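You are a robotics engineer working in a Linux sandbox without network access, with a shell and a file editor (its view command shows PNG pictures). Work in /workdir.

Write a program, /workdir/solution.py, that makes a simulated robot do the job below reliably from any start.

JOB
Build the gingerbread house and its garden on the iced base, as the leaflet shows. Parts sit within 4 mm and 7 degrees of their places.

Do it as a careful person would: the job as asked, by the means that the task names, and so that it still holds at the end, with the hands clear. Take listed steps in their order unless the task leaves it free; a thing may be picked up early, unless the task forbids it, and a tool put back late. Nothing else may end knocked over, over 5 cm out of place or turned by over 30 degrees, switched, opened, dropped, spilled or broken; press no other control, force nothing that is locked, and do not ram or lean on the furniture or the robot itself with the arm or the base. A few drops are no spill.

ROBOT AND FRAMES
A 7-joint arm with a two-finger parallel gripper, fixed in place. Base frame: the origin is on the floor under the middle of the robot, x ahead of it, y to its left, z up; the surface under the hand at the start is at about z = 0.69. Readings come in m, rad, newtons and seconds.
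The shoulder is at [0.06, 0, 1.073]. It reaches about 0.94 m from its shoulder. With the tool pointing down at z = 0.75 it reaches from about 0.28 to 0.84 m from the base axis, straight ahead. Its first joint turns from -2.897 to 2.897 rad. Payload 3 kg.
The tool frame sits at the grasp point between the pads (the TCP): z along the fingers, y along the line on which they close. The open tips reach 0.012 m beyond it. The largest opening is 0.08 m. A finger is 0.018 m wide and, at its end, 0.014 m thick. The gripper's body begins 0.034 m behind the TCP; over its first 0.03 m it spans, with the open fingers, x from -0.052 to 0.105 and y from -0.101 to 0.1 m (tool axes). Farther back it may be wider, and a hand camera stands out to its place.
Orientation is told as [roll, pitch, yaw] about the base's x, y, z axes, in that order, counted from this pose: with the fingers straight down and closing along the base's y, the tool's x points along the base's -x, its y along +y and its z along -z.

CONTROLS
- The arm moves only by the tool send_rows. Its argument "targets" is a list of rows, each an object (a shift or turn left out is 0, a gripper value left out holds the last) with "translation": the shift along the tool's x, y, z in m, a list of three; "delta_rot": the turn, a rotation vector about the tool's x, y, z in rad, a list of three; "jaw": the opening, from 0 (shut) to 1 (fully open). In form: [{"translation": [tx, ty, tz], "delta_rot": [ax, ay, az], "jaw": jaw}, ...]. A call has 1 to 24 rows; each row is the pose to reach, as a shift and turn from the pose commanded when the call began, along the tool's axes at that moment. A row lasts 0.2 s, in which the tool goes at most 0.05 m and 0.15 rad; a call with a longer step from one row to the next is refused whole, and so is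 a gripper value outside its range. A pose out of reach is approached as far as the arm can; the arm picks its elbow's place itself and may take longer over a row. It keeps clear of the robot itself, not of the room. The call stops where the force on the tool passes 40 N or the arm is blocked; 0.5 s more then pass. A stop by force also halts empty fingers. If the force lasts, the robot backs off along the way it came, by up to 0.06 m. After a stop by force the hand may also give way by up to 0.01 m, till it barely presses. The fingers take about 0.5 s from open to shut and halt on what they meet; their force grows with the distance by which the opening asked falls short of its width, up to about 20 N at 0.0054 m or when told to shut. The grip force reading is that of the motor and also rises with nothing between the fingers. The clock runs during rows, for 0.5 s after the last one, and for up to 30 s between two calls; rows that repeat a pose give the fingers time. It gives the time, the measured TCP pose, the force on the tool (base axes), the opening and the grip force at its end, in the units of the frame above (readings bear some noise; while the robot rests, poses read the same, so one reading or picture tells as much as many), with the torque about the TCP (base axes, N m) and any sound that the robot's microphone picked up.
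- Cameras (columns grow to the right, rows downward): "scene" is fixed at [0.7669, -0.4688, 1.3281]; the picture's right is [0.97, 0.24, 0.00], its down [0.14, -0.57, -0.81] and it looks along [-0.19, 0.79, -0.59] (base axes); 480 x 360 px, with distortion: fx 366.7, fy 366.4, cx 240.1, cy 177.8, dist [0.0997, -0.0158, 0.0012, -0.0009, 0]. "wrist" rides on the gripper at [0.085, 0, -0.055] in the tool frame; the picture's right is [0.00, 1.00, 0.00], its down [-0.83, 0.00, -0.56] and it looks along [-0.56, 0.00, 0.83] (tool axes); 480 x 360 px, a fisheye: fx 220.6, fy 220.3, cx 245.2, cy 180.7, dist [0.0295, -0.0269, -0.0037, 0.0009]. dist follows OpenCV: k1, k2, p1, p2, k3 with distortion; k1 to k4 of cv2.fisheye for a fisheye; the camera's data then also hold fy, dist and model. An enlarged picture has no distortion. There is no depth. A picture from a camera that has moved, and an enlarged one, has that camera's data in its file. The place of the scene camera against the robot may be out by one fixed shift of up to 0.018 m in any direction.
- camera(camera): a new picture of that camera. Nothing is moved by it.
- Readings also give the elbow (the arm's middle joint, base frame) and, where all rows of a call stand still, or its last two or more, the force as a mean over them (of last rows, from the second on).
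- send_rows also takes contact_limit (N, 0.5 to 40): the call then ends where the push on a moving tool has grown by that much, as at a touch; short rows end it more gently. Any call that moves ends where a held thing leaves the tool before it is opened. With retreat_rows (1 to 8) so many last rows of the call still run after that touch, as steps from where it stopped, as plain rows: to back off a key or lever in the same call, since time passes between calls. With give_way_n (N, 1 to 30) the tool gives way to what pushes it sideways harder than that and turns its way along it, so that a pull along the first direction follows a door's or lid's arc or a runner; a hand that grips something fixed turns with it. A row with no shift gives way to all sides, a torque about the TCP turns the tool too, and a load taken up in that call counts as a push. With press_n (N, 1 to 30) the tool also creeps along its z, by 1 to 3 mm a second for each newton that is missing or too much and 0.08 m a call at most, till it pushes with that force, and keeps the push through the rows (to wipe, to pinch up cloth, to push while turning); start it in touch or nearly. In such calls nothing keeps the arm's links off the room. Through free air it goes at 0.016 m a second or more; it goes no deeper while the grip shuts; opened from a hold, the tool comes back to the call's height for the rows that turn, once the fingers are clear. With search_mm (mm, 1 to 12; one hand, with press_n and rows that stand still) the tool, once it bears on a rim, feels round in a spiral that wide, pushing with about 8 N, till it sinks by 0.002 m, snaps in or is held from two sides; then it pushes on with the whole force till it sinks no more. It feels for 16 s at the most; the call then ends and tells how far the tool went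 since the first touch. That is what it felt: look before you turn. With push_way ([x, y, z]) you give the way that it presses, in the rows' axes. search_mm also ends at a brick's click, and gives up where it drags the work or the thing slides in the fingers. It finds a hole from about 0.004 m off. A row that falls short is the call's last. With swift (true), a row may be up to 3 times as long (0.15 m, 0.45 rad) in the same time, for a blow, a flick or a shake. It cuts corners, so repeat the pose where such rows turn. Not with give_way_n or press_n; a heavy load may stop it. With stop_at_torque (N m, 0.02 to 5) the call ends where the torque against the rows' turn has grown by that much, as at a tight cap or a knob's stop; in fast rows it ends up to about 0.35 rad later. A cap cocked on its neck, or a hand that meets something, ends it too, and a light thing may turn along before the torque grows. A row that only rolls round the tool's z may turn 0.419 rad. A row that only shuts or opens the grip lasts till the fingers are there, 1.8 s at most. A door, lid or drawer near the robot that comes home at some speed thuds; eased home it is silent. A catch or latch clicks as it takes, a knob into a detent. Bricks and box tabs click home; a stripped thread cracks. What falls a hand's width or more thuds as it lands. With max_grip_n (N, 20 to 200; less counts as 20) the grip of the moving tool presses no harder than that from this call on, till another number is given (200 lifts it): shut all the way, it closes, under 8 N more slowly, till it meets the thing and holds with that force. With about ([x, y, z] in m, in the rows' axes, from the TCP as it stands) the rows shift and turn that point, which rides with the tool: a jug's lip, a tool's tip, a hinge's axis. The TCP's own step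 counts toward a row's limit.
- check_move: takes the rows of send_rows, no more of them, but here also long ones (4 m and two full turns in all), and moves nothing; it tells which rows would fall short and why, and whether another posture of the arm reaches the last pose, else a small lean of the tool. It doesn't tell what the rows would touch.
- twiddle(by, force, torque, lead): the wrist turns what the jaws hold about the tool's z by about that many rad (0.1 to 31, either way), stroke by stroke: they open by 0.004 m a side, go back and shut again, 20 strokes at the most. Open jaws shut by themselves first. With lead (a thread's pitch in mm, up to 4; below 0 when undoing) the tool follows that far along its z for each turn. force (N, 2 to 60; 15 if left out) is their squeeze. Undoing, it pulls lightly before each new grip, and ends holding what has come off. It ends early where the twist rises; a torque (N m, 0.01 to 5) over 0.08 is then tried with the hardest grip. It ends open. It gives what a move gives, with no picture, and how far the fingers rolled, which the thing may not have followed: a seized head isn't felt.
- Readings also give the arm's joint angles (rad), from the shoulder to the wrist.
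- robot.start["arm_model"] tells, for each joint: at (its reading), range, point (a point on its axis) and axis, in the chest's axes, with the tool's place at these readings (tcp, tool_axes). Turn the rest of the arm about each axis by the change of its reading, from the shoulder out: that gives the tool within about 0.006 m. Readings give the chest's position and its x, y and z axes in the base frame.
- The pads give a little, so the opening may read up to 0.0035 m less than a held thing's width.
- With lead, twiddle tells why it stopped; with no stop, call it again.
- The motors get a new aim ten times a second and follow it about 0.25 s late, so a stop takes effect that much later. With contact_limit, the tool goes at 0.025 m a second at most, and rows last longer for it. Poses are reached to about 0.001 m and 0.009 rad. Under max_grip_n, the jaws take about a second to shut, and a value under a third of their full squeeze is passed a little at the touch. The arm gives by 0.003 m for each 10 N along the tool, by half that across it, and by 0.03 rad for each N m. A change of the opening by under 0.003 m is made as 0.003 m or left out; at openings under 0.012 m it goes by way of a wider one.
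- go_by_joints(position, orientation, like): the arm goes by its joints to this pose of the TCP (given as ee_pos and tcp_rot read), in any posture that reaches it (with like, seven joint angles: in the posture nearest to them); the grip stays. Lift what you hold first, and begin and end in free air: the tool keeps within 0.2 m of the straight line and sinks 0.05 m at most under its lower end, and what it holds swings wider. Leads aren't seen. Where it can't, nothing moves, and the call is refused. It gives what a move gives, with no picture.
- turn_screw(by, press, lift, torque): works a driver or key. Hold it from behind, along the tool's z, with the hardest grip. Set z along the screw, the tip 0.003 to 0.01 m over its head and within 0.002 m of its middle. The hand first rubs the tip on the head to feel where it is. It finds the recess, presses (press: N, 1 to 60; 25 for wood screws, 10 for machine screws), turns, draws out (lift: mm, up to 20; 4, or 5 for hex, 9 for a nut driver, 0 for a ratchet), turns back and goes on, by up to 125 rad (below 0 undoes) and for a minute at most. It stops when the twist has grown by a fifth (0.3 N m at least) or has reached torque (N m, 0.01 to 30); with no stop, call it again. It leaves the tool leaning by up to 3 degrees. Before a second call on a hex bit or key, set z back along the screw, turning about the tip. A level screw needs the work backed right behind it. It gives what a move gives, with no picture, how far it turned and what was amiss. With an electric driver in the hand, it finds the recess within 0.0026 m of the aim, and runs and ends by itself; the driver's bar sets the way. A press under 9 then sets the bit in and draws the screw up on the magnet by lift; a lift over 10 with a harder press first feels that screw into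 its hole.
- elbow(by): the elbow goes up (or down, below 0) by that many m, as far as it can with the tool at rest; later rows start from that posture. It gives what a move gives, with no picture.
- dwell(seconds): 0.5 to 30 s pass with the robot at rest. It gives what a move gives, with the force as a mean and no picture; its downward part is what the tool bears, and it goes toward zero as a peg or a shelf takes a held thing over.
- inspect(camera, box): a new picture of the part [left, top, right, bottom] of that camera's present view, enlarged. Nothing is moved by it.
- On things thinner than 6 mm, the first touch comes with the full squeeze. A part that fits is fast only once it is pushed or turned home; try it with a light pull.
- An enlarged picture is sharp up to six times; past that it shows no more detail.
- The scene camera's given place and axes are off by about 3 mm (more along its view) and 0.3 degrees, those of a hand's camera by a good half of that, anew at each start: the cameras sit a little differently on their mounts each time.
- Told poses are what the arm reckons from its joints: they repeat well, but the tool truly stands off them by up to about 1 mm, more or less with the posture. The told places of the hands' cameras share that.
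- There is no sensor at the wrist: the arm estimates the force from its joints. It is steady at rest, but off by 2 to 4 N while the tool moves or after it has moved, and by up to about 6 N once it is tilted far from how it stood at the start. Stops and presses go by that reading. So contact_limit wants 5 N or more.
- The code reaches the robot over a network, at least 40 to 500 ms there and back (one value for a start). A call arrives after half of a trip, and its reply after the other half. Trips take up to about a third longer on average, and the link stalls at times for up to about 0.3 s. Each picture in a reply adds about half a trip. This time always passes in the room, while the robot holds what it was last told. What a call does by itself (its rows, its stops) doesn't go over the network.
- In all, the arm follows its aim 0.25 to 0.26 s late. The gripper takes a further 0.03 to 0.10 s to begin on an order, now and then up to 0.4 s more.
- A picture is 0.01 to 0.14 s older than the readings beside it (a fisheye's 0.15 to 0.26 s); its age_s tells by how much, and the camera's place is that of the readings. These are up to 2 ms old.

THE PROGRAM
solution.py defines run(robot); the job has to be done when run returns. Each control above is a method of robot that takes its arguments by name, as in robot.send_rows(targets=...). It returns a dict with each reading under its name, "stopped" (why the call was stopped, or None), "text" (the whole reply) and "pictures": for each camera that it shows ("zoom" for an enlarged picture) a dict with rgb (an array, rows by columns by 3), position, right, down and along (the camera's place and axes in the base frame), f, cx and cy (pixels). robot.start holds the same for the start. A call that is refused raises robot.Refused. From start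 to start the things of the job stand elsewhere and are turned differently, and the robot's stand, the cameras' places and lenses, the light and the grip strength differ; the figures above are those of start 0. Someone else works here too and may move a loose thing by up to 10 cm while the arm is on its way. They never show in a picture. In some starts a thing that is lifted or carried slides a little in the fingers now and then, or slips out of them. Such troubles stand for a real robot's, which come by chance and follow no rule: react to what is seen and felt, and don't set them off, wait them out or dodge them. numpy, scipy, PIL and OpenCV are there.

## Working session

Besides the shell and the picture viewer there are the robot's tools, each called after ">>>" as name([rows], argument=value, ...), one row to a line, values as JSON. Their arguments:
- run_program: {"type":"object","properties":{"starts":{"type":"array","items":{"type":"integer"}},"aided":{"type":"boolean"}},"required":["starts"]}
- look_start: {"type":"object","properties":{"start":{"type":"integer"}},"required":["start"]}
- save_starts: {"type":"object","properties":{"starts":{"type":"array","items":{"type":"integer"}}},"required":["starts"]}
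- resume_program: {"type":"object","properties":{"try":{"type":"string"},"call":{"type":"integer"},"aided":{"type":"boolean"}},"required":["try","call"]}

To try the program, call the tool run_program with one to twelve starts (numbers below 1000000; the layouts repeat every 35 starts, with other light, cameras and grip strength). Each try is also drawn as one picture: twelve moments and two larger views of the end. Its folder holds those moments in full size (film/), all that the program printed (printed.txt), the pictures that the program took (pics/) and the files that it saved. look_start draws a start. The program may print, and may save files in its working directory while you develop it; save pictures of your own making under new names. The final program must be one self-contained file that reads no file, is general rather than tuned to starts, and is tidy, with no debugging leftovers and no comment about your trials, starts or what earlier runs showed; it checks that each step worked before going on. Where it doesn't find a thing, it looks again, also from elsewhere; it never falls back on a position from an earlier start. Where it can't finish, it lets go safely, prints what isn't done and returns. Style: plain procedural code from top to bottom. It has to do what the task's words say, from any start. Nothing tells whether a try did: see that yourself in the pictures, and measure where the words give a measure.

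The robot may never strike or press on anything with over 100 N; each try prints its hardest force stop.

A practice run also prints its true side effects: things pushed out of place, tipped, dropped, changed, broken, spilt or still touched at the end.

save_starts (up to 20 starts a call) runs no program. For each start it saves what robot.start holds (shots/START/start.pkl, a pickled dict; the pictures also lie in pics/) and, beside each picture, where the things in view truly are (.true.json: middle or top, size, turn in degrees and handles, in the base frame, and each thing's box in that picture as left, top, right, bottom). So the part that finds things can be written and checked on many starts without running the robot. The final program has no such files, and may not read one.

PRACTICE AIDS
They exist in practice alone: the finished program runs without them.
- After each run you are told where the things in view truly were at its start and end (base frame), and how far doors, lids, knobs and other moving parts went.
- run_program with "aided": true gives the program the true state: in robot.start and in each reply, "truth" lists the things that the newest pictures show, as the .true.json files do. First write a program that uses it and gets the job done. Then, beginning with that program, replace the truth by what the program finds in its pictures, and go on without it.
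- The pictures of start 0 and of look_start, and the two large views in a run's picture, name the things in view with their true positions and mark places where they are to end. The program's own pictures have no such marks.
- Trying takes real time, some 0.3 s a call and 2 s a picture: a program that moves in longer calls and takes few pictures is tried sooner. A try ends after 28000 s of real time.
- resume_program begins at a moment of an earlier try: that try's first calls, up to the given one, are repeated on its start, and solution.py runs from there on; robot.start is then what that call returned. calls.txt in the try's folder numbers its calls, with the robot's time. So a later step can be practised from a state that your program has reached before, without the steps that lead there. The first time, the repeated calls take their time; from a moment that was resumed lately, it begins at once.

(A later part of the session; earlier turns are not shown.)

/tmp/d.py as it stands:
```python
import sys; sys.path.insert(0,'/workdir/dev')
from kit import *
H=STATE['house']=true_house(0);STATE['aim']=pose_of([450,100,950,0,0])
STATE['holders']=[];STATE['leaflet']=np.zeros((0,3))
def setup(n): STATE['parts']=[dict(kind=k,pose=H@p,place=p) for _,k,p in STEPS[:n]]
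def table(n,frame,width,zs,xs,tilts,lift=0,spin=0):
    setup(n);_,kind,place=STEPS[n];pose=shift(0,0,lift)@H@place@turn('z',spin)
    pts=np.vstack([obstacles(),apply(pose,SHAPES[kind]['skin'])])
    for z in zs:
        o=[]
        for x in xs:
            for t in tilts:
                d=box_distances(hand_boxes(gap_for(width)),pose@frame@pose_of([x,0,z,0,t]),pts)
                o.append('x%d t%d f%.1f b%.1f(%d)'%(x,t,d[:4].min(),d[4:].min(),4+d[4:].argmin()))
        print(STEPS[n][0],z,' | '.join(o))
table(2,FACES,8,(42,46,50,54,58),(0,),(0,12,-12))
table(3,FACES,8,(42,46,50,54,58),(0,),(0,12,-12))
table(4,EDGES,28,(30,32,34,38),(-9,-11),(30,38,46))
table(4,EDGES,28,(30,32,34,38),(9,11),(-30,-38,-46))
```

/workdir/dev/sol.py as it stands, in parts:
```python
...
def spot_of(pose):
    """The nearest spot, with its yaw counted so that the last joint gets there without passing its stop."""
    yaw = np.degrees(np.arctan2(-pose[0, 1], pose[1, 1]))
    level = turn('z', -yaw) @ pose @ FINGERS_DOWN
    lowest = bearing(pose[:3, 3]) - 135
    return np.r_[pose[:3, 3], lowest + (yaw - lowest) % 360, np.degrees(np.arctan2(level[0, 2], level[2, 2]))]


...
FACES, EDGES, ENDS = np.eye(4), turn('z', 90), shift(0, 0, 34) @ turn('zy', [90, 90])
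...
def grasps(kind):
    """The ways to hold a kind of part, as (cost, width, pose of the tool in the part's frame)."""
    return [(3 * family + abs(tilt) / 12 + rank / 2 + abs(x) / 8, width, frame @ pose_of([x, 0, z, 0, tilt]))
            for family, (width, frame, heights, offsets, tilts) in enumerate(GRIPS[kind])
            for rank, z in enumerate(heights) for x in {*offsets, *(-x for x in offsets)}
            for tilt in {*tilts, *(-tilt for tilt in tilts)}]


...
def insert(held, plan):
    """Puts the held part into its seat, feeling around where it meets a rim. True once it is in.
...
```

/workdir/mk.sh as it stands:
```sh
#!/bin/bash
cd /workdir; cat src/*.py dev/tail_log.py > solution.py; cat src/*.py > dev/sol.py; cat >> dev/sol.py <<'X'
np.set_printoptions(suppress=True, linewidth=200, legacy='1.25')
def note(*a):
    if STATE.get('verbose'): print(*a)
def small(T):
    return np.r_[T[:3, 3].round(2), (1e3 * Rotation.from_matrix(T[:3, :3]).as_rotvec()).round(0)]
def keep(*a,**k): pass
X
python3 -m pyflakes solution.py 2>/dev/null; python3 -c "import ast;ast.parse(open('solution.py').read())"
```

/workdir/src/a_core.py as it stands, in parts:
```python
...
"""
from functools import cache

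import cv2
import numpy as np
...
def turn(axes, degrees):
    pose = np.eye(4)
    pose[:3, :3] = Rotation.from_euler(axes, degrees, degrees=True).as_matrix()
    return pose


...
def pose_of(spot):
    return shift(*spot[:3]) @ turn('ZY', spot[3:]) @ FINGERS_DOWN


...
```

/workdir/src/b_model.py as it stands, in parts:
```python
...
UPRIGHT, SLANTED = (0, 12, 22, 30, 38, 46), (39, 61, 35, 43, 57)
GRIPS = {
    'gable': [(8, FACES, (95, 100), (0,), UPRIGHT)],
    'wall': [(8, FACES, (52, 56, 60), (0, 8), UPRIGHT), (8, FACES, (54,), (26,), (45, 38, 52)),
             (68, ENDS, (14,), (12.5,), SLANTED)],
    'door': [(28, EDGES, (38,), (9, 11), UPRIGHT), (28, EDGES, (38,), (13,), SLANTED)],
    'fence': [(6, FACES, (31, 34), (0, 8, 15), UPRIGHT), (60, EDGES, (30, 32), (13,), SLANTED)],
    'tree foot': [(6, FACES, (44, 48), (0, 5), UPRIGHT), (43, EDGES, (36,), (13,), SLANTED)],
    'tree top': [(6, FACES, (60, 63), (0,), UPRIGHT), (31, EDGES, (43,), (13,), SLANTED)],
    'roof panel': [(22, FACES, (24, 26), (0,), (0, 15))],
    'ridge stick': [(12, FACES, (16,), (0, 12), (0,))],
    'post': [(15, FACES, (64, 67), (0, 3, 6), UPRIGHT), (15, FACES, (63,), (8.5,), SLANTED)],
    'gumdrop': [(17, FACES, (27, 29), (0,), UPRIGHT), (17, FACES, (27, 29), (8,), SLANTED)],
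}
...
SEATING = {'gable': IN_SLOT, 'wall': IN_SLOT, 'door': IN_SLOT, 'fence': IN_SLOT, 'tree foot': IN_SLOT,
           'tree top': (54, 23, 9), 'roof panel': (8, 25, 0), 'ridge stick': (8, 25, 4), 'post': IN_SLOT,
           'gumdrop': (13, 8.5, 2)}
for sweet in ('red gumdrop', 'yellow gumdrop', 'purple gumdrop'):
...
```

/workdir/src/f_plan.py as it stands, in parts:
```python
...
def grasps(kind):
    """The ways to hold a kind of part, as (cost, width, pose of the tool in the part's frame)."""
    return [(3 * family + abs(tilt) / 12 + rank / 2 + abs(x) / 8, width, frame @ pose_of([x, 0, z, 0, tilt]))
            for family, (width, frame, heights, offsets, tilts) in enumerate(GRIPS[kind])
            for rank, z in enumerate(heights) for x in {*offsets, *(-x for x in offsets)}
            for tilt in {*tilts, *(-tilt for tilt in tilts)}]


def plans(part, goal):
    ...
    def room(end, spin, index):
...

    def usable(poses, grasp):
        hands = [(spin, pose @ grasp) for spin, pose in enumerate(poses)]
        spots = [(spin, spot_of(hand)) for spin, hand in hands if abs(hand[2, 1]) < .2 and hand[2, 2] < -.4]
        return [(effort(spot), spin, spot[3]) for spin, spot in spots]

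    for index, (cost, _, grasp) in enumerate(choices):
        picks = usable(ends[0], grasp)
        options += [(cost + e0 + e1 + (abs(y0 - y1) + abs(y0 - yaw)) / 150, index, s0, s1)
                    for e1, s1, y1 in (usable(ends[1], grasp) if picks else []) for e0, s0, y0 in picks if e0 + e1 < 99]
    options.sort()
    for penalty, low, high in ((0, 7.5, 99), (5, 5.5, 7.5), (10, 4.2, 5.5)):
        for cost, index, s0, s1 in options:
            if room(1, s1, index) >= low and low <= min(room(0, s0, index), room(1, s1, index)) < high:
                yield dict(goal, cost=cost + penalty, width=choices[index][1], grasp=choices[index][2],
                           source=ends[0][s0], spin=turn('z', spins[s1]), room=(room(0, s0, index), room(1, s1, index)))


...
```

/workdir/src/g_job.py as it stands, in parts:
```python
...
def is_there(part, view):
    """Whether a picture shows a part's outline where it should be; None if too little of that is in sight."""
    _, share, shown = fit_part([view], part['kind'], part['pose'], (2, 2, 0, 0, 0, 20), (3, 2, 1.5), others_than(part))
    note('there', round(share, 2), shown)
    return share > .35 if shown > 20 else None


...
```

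```bash
cd /workdir && cat >> /tmp/d.py <<'X'
print()
table(4,EDGES,28,(30,32,34,38),(9,11),(30,38,46),0,0)
table(4,EDGES,28,(30,32,34,38),(-9,-11),(-30,-38,-46),0,0)
table(4,EDGES,28,(30,32,34,38),(9,11),(30,38,46),0,180)
for lift in (9,12,15): table(7,FACES,6,(54,57,60),(0,),(0,12,30),lift)
for lift in (4,6): table(11,FACES,12,(14,15,16),(0,),(0,),lift)
X
python3 /tmp/d.py | sed -n '/^$/,$p'; cat /tmp/d.py | head -3 >/dev/null; python3 - <<'X'
import sys; sys.path.insert(0,'/workdir/dev')
from sol import *
print([ (g[0],g[2][:3,3].round(), spot_of(g[2]).round()) for g in grasps('door')][:6])
X
```

```text
door 30 x9 t30 f0.0 b0.0(4) | x9 t38 f0.0 b0.0(4) | x9 t46 f0.0 b0.0(4) | x11 t30 f0.0 b0.0(4) | x11 t38 f0.0 b0.0(4) | x11 t46 f0.0 b0.0(4)
door 32 x9 t30 f0.0 b0.0(4) | x9 t38 f0.0 b0.0(4) | x9 t46 f0.0 b0.0(4) | x11 t30 f0.0 b0.0(4) | x11 t38 f0.0 b0.0(4) | x11 t46 f0.0 b0.0(4)
door 34 x9 t30 f0.0 b0.0(4) | x9 t38 f0.0 b0.0(4) | x9 t46 f0.0 b0.0(4) | x11 t30 f0.0 b0.0(4) | x11 t38 f0.0 b0.0(4) | x11 t46 f0.0 b0.0(4)
door 38 x9 t30 f0.0 b0.0(4) | x9 t38 f0.0 b0.0(4) | x9 t46 f0.0 b0.0(4) | x11 t30 f0.0 b0.0(4) | x11 t38 f0.0 b0.0(4) | x11 t46 f0.0 b0.0(4)
door 30 x-9 t-30 f2.5 b0.0(7) | x-9 t-38 f1.6 b3.4(7) | x-9 t-46 f1.2 b-10.1(8) | x-11 t-30 f2.7 b0.0(7) | x-11 t-38 f2.3 b5.4(7) | x-11 t-46 f2.4 b-10.1(8)
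door 32 x-9 t-30 f2.3 b0.0(7) | x-9 t-38 f1.6 b3.4(7) | x-9 t-46 f1.8 b-8.1(8) | x-11 t-30 f4.2 b0.0(7) | x-11 t-38 f3.5 b5.3(7) | x-11 t-46 f3.4 b-8.1(8)
door 34 x-9 t-30 f2.2 b0.0(7) | x-9 t-38 f2.1 b3.3(7) | x-9 t-46 f1.3 b-6.1(8) | x-11 t-30 f4.2 b0.0(7) | x-11 t-38 f3.8 b5.3(7) | x-11 t-46 f3.2 b-6.1(8)
door 38 x-9 t-30 f2.3 b0.0(7) | x-9 t-38 f1.6 b3.3(7) | x-9 t-46 f1.8 b-2.1(8) | x-11 t-30 f4.2 b0.0(7) | x-11 t-38 f3.5 b5.3(7) | x-11 t-46 f3.4 b-2.1(8)
door 30 x9 t30 f2.5 b1.4(9) | x9 t38 f1.6 b3.4(8) | x9 t46 f1.2 b0.9(8) | x11 t30 f2.7 b2.4(9) | x11 t38 f2.3 b1.8(8) | x11 t46 f2.4 b1.5(8)
door 32 x9 t30 f2.3 b3.1(9) | x9 t38 f1.6 b4.6(8) | x9 t46 f1.8 b2.9(8) | x11 t30 f4.2 b4.1(9) | x11 t38 f3.5 b3.0(8) | x11 t46 f3.4 b3.1(8)
door 34 x9 t30 f2.2 b4.8(9) | x9 t38 f2.1 b5.9(8) | x9 t46 f1.3 b4.9(8) | x11 t30 f4.2 b5.8(9) | x11 t38 f3.8 b4.3(8) | x11 t46 f3.2 b5.0(8)
door 38 x9 t30 f2.3 b8.3(9) | x9 t38 f1.6 b8.3(8) | x9 t46 f1.8 b8.9(8) | x11 t30 f4.2 b9.3(9) | x11 t38 f3.5 b7.0(8) | x11 t46 f3.4 b9.0(8)
left tree top 54 x0 t0 f0.0 b8.0(4) | x0 t12 f0.0 b0.0(4) | x0 t30 f0.0 b0.0(4)
left tree top 57 x0 t0 f0.0 b8.0(4) | x0 t12 f0.0 b0.0(4) | x0 t30 f0.0 b0.0(4)
left tree top 60 x0 t0 f3.0 b8.0(4) | x0 t12 f2.0 b0.0(4) | x0 t30 f0.4 b0.0(4)
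left tree top 54 x0 t0 f0.0 b8.0(4) | x0 t12 f0.0 b0.0(4) | x0 t30 f0.0 b0.0(4)
left tree top 57 x0 t0 f3.0 b8.0(4) | x0 t12 f2.0 b0.0(4) | x0 t30 f0.4 b0.0(4)
left tree top 60 x0 t0 f6.0 b8.0(4) | x0 t12 f5.0 b0.5(4) | x0 t30 f3.2 b0.0(4)
left tree top 54 x0 t0 f3.0 b8.0(4) | x0 t12 f2.0 b0.0(4) | x0 t30 f0.4 b0.0(4)
left tree top 57 x0 t0 f6.0 b8.0(4) | x0 t12 f5.0 b0.5(4) | x0 t30 f3.2 b0.0(4)
left tree top 60 x0 t0 f6.0 b8.7(4) | x0 t12 f6.0 b1.1(4) | x0 t30 f6.0 b0.0(4)
ridge stick 14 x0 t0 f3.8 b20.0(4)
ridge stick 15 x0 t0 f4.3 b20.0(4)
ridge stick 16 x0 t0 f4.9 b20.0(4)
ridge stick 14 x0 t0 f4.9 b20.0(4)
ridge stick 15 x0 t0 f5.7 b20.0(4)
ridge stick 16 x0 t0 f6.2 b20.0(4)
[(1.125, array([ 0.,  9., 38.]), array([ 0.,  9., 38., 90., -0.])), (3.625, array([ 0.,  9., 38.]), array([  0.,   9.,  38.,  90., -30.])), (4.291666666666666, array([ 0.,  9., 38.]), array([ 0.,  9., 38., 90., 38.])), (2.958333333333333, array([ 0.,  9., 38.]), array([  0.,   9.,  38.,  90., -22.])), (2.125, array([ 0.,  9., 38.]), array([ 0.,  9., 38., 90., 12.])), (4.958333333333334, array([ 0.,  9., 38.]), array([ 0.,  9., 38., 90., 46.]))]
```

```bash
cd /workdir && python3 - <<'X'
import re
def sub(f,a,b):
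    s=open(f).read(); assert a in s,(f,a); open(f,'w').write(s.replace(a,b))
f='src/b_model.py'
sub(f,"(8, FACES, (95, 100), (0,), UPRIGHT)","(8, FACES, (92, 96, 100), (0,), UPRIGHT)")
sub(f,"(8, FACES, (52, 56, 60), (0, 8), UPRIGHT)","(8, FACES, (54, 57, 60), (0, 8), UPRIGHT)")
sub(f,"(28, EDGES, (38,), (9, 11), UPRIGHT)","(28, EDGES, (34, 38), (9, 11), UPRIGHT)")
sub(f,"(6, FACES, (31, 34), (0, 8, 15), UPRIGHT)","(6, FACES, (29, 31, 34), (0, 8, 15), UPRIGHT)")
sub(f,"(6, FACES, (44, 48), (0, 5), UPRIGHT)","(6, FACES, (42, 45, 48), (0, 5), UPRIGHT)")
sub(f,"(6, FACES, (60, 63), (0,), UPRIGHT)","(6, FACES, (57, 60, 63), (0,), UPRIGHT)")
sub(f,"(22, FACES, (24, 26), (0,), (0, 15))","(22, FACES, (23, 26), (0,), (0, 15))")
sub(f,"(12, FACES, (16,), (0, 12), (0,))","(12, FACES, (14.5, 16), (0, 12), (0,))")
sub(f,"(15, FACES, (64, 67), (0, 3, 6), UPRIGHT)","(15, FACES, (60, 63, 66), (0, 3, 6), UPRIGHT)")
sub(f,"(17, FACES, (27, 29), (0,), UPRIGHT)","(17, FACES, (25, 27, 29), (0,), UPRIGHT)")
sub(f,"'tree top': (54, 23, 9)","'tree top': (54, 23, 13)")
sub(f,"'gumdrop': (13, 8.5, 2)","'gumdrop': (13, 9.5, 5)")
f='src/f_plan.py'
sub(f,"""    return [(3 * family + abs(tilt) / 12 + rank / 2 + abs(x) / 8, width, frame @ pose_of([x, 0, z, 0, tilt]))
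            for family, (width, frame, heights, offsets, tilts) in enumerate(GRIPS[kind])
            for rank, z in enumerate(heights) for x in {*offsets, *(-x for x in offsets)}""",
"""    return [(5 * family + abs(tilt) / 12 + (z - heights[0]) / 2 + abs(x) / 8, width, frame @ pose_of([x, 0, z, 0, tilt]))
            for family, (width, frame, heights, offsets, tilts) in enumerate(GRIPS[kind])
            for z in heights for x in {*offsets, *(-x for x in offsets)}""")
sub(f,"""    options.sort()
    for penalty, low, high in ((0, 7.5, 99), (5, 5.5, 7.5), (10, 4.2, 5.5)):
        for cost, index, s0, s1 in options:
            if room(1, s1, index) >= low and low <= min(room(0, s0, index), room(1, s1, index)) < high:
                yield dict(goal, cost=cost + penalty, width=choices[index][1], grasp=choices[index][2],
                           source=ends[0][s0], spin=turn('z', spins[s1]), room=(room(0, s0, index), room(1, s1, index)))
""","""    heapify(options)
    while options:
        cost, weighed, index, s0, s1 = heappop(options)
        if weighed:
            yield dict(goal, cost=cost, width=choices[index][1], grasp=choices[index][2],
                       source=ends[0][s0], spin=turn('z', spins[s1]), room=(room(0, s0, index), room(1, s1, index)))
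        elif room(1, s1, index) > 4.2 and room(0, s0, index) > 4.2:
            tightness = max(0, 7.5 - min(room(0, s0, index), room(1, s1, index)))
            heappush(options, (cost + .6 * tightness ** 2, True, index, s0, s1))
""")
sub(f,"/ 150, index, s0, s1)","/ 150, False, index, s0, s1)")
sub('src/a_core.py',"from functools import cache\n","from functools import cache\nfrom heapq import heapify, heappop, heappush\n")
sub('src/g_job.py',"return share > .35 if shown > 20 else None","return bool(share > .45) if shown > 20 else None")
X
./mk.sh; cd dev; python3 t8.py 0 1 2| cut -c1-150
```

```text
0 heart gable       8 [ 0.  0. 92.] tilt 0 0 tw 76 106 yawH 180 post [589.  39.] [540.  34.] 0.9 [7.5 7.5] True 0.2
0 window gable      8 [ 0.  0. 92.] tilt 0 0 tw 85 108 yawH 180 post [495.  28.] [454.  25.] 0.0 [7.5 7.5] True 0.2
0 left wall         8 [ 0.  0. 54.] tilt 0 0 tw 72 13 yawH 90 post [468.  21.] [493.  24.] 1.7 [10.4  6.2] True 1.1
0 right wall        8 [ 0.  0. 54.] tilt 0 0 tw 84 21 yawH 90 post [420.  16.] [517.  27.] 2.5 [10.4  6. ] True 0.4
0 door              28 [ 0. 11. 34.] tilt 30 30 tw 177 199 yawH 270 post [518. -14.] [392. -29.] 13.3 [10.   5.8] True 2.0
0 left tree foot    6 [ 5.  0. 42.] tilt 22 22 tw 124 96 yawH 180 post [690.  39.] [500.  23.] 6.8 [6.2 9.3] True 3.0
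0 right tree foot   6 [ 0.  0. 48.] tilt 0 0 tw 119 115 yawH 180 post [678.  50.] [554.  31.] 4.9 [ 8. 10.] True 1.1
0 left tree top     6 [ 0.  0. 57.] tilt 0 0 tw 122 7 yawH 90 post [622.  41.] [495.  26.] 0.6 [10.  8.] True 0.4
0 right tree top    6 [ 0.  0. 57.] tilt -12 -12 tw -53 25 yawH 90 post [650.  37.] [517.  16.] 2.3 [10.  7.] True 0.2
0 left roof panel   22 [ 0.  0. 23.] tilt 0 45 tw 135 103 yawH 180 post [613.  36.] [480.  25.] 0.6 [7.4 7.4] True 0.4
0 right roof panel  22 [ 0.  0. 23.] tilt 0 -45 tw 128 111 yawH 180 post [539.  26.] [585.  67.] 0.0 [7.4 7.4] True 0.2
0 ridge stick       12 [ 0.  0. 14.] tilt 0 0 tw 115 17 yawH 90 post [348.   1.] [493.  33.] 1.2 [6.5 8. ] True 0.2
0 red gumdrop       17 [ 0.  0. 25.] tilt -12 -12 tw 67 -37 yawH 45 post [386.   2.] [405.  -2.] 2.0 [9.9 7.1] True 1.1
0 yellow gumdrop    17 [ 0.  0. 25.] tilt -30 -30 tw -76 20 yawH 90 post [325.  -4.] [378. -32.] 6.4 [7.3 6.7] True 6.3
0 purple gumdrop    17 [ 0.  0. 25.] tilt -12 -12 tw 57 58 yawH 120 post [411.   2.] [471.  11.] 1.2 [9.9 7.5] True 0.6
0 left post         15 [ 0.  0. 60.] tilt -22 -22 tw -3 -58 yawH 15 post [665.  22.] [357.  -3.] 3.8 [10. 10.] True 4.3
0 right post        15 [ 0.  0. 60.] tilt -30 -30 tw -6 70 yawH 135 post [698.  21.] [392.   4.] 6.5 [10. 10.] True 1.0
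0 left fence        6 [ 8.  0. 29.] tilt 0 0 tw 69 99 yawH 180 post [414.  11.] [378.   8.] 1.3 [10.  8.] True 1.2
0 right fence       6 [-8.  0. 29.] tilt 0 0 tw 85 121 yawH 180 post [366.   5.] [443.  15.] 1.1 [10.   7.1] True 0.3
1 heart gable       8 [ 0.  0. 92.] tilt 0 0 tw 87 123 yawH 180 post [452.  24.] [491.  29.] 0.6 [7.5 7.5] True 0.2
1 window gable      8 [ 0.  0. 92.] tilt 0 0 tw 102 128 yawH 180 post [387.  18.] [418.  21.] 0.0 [7.5 7.5] True 0.2
1 left wall         8 [ 0.  0. 54.] tilt 0 0 tw 86 31 yawH 90 post [331.   6.] [438.  18.] 1.7 [10.4  6.2] True 1.1
1 right wall        8 [ 0.  0. 54.] tilt 0 0 tw -76 39 yawH 90 post [318.   4.] [487.  24.] 2.5 [10.4  6. ] True 0.3
1 door              28 [ 0. 11. 34.] tilt 30 30 tw 191 220 yawH 270 post [421. -27.] [372. -23.] 16.8 [10.   5.8] True 1.9
1 left tree foot    6 [ 5.  0. 42.] tilt 22 22 tw 138 114 yawH 180 post [684.  32.] [408.   3.] 6.4 [6.2 9.3] True 2.8
1 right tree foot   6 [ 0.  0. 48.] tilt 0 0 tw 133 132 yawH 180 post [668.  48.] [535.  29.] 4.2 [ 8. 10.] True 1.0
1 left tree top     6 [ 0.  0. 57.] tilt 0 0 tw 137 25 yawH 90 post [621.  41.] [421.  19.] 0.6 [10.  8.] True 0.5
1 right tree top    6 [ 0.  0. 57.] tilt -12 -12 tw -39 42 yawH 90 post [660.  36.] [504.  17.] 3.0 [10.  7.] True 0.3
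1 left roof panel   22 [ 0.  0. 23.] tilt 0 -45 tw -30 -59 yawH 0 post [655.  43.] [387.  -6.] 1.5 [7.4 7.4] True 0.6
1 right roof panel  22 [ 0.  0. 23.] tilt 0 45 tw -35 -51 yawH 0 post [561.  29.] [595.  78.] 0.0 [7.4 7.4] True 0.3
1 ridge stick       12 [ 0.  0. 14.] tilt 0 0 tw -39 35 yawH 90 post [344.   0.] [450.  29.] 1.2 [6.5 8. ] True 0.2
1 red gumdrop       17 [ 0.  0. 25.] tilt -12 -12 tw 59 0 yawH 60 post [409.   3.] [340. -14.] 2.4 [9.9 7.5] True 1.7
1 yellow gumdrop    17 [ 0.  0. 25.] tilt -30 -30 tw 113 57 yawH 105 post [262.  12.] [374. -13.] 7.6 [9.9 6. ] True 7.4
1 purple gumdrop    17 [ 0.  0. 25.] tilt -12 -12 tw 77 77 yawH 120 post [460.  13.] [476.  16.] 1.1 [9.9 7.5] True 0.7
1 left post         15 [-3.  0. 60.] tilt -46 -46 tw 22 71 yawH 120 post [703.   5.] [345.   0.] 9.6 [ 7.9 10. ] True 4.6
1 right post        15 [ 0.  0. 60.] tilt -30 -30 tw 10 77 yawH 120 post [680.  16.] [392.  10.] 5.5 [10. 10.] True 1.3
1 left fence        6 [ 8.  0. 29.] tilt 0 0 tw 84 123 yawH 180 post [278.  -6.] [324.   1.] 2.1 [10.  8.] True 1.5
1 right fence       6 [ 0.  0. 29.] tilt -12 -12 tw 107 141 yawH 180 post [283.   0.] [475.  30.] 1.5 [7.  6.6] True 0.4
2 heart gable       8 [ 0.  0. 92.] tilt 0 0 tw 74 107 yawH 180 post [541.  34.] [493.  29.] 0.9 [7.5 7.5] True 0.2
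2 window gable      8 [ 0.  0. 92.] tilt 0 0 tw 85 110 yawH 180 post [447.  23.] [408.  20.] 0.0 [7.5 7.5] True 0.2
2 left wall         8 [ 0.  0. 54.] tilt 0 0 tw 70 14 yawH 90 post [422.  16.] [446.  19.] 1.7 [10.4  6.2] True 1.1
2 right wall        8 [ 0.  0. 54.] tilt 0 0 tw 84 23 yawH 90 post [373.  10.] [472.  22.] 2.5 [10.4  6. ] True 0.3
2 door              28 [ 0. 11. 34.] tilt 30 30 tw 176 201 yawH 270 post [473. -20.] [352. -34.] 14.4 [10.   5.8] True 1.2
2 left tree foot    6 [ 5.  0. 42.] tilt 22 22 tw 126 97 yawH 180 post [649.  29.] [452.  17.] 4.1 [6.2 9.3] True 2.4
2 right tree foot   6 [ 0.  0. 48.] tilt 0 0 tw 121 117 yawH 180 post [636.  42.] [510.  26.] 3.0 [ 8. 10.] True 0.6
2 left tree top     6 [ 0.  0. 57.] tilt 0 0 tw 124 7 yawH 90 post [581.  35.] [447.  21.] 0.6 [10.  8.] True 0.3
2 right tree top    6 [ 0.  0. 57.] tilt 0 0 tw -50 27 yawH 90 post [634.  43.] [506.  28.] 1.2 [10.  8.] True 0.2
2 left roof panel   22 [ 0.  0. 23.] tilt 0 45 tw 138 104 yawH 180 post [581.  31.] [432.  20.] 0.6 [7.4 7.4] True 0.4
2 right roof panel  22 [ 0.  0. 23.] tilt 0 -45 tw 131 113 yawH 180 post [502.  21.] [545.  64.] 0.0 [7.4 7.4] True 0.2
2 ridge stick       12 [ 0.  0. 14.] tilt 0 0 tw 118 18 yawH 90 post [309.  -5.] [446.  29.] 1.6 [6.5 8. ] True 0.2
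2 red gumdrop       17 [ 0.  0. 25.] tilt -12 -12 tw 71 -36 yawH 45 post [353.  -1.] [360.  -8.] 2.5 [9.9 7.1] True 1.3
2 yellow gumdrop    17 [ 0.  0. 25.] tilt -30 -30 tw -79 22 yawH 90 post [289.  -7.] [339. -37.] 7.0 [7.3 6.7] True 6.3
2 purple gumdrop    17 [ 0.  0. 25.] tilt -12 -12 tw 76 61 yawH 120 post [388.   4.] [431.   7.] 1.2 [9.9 7.5] True 0.9
2 left post         15 [-3.  0. 60.] tilt -12 -12 tw 0 -57 yawH 15 post [651.  32.] [319.  -2.] 2.3 [10.   7.6] True 5.6
2 right post        15 [ 0.  0. 60.] tilt -30 -30 tw -3 73 yawH 135 post [662.  12.] [354.   3.] 4.1 [10. 10.] True 1.4
2 left fence        6 [ 8.  0. 29.] tilt 0 0 tw 82 100 yawH 180 post [322.  -0.] [333.   2.] 1.3 [10.  8.] True 0.9
2 right fence       6 [-8.  0. 29.] tilt 0 0 tw 68 124 yawH 180 post [365.   5.] [404.  11.] 1.1 [10.   7.1] True 0.3
```

```bash
cd /workdir && sed -i 's|(z - heights\[0\]) / 2 + abs(x) / 8|(z - heights[0]) / 2 + abs(x) / 3|' src/f_plan.py && ./mk.sh
```

```text
(no output)
```

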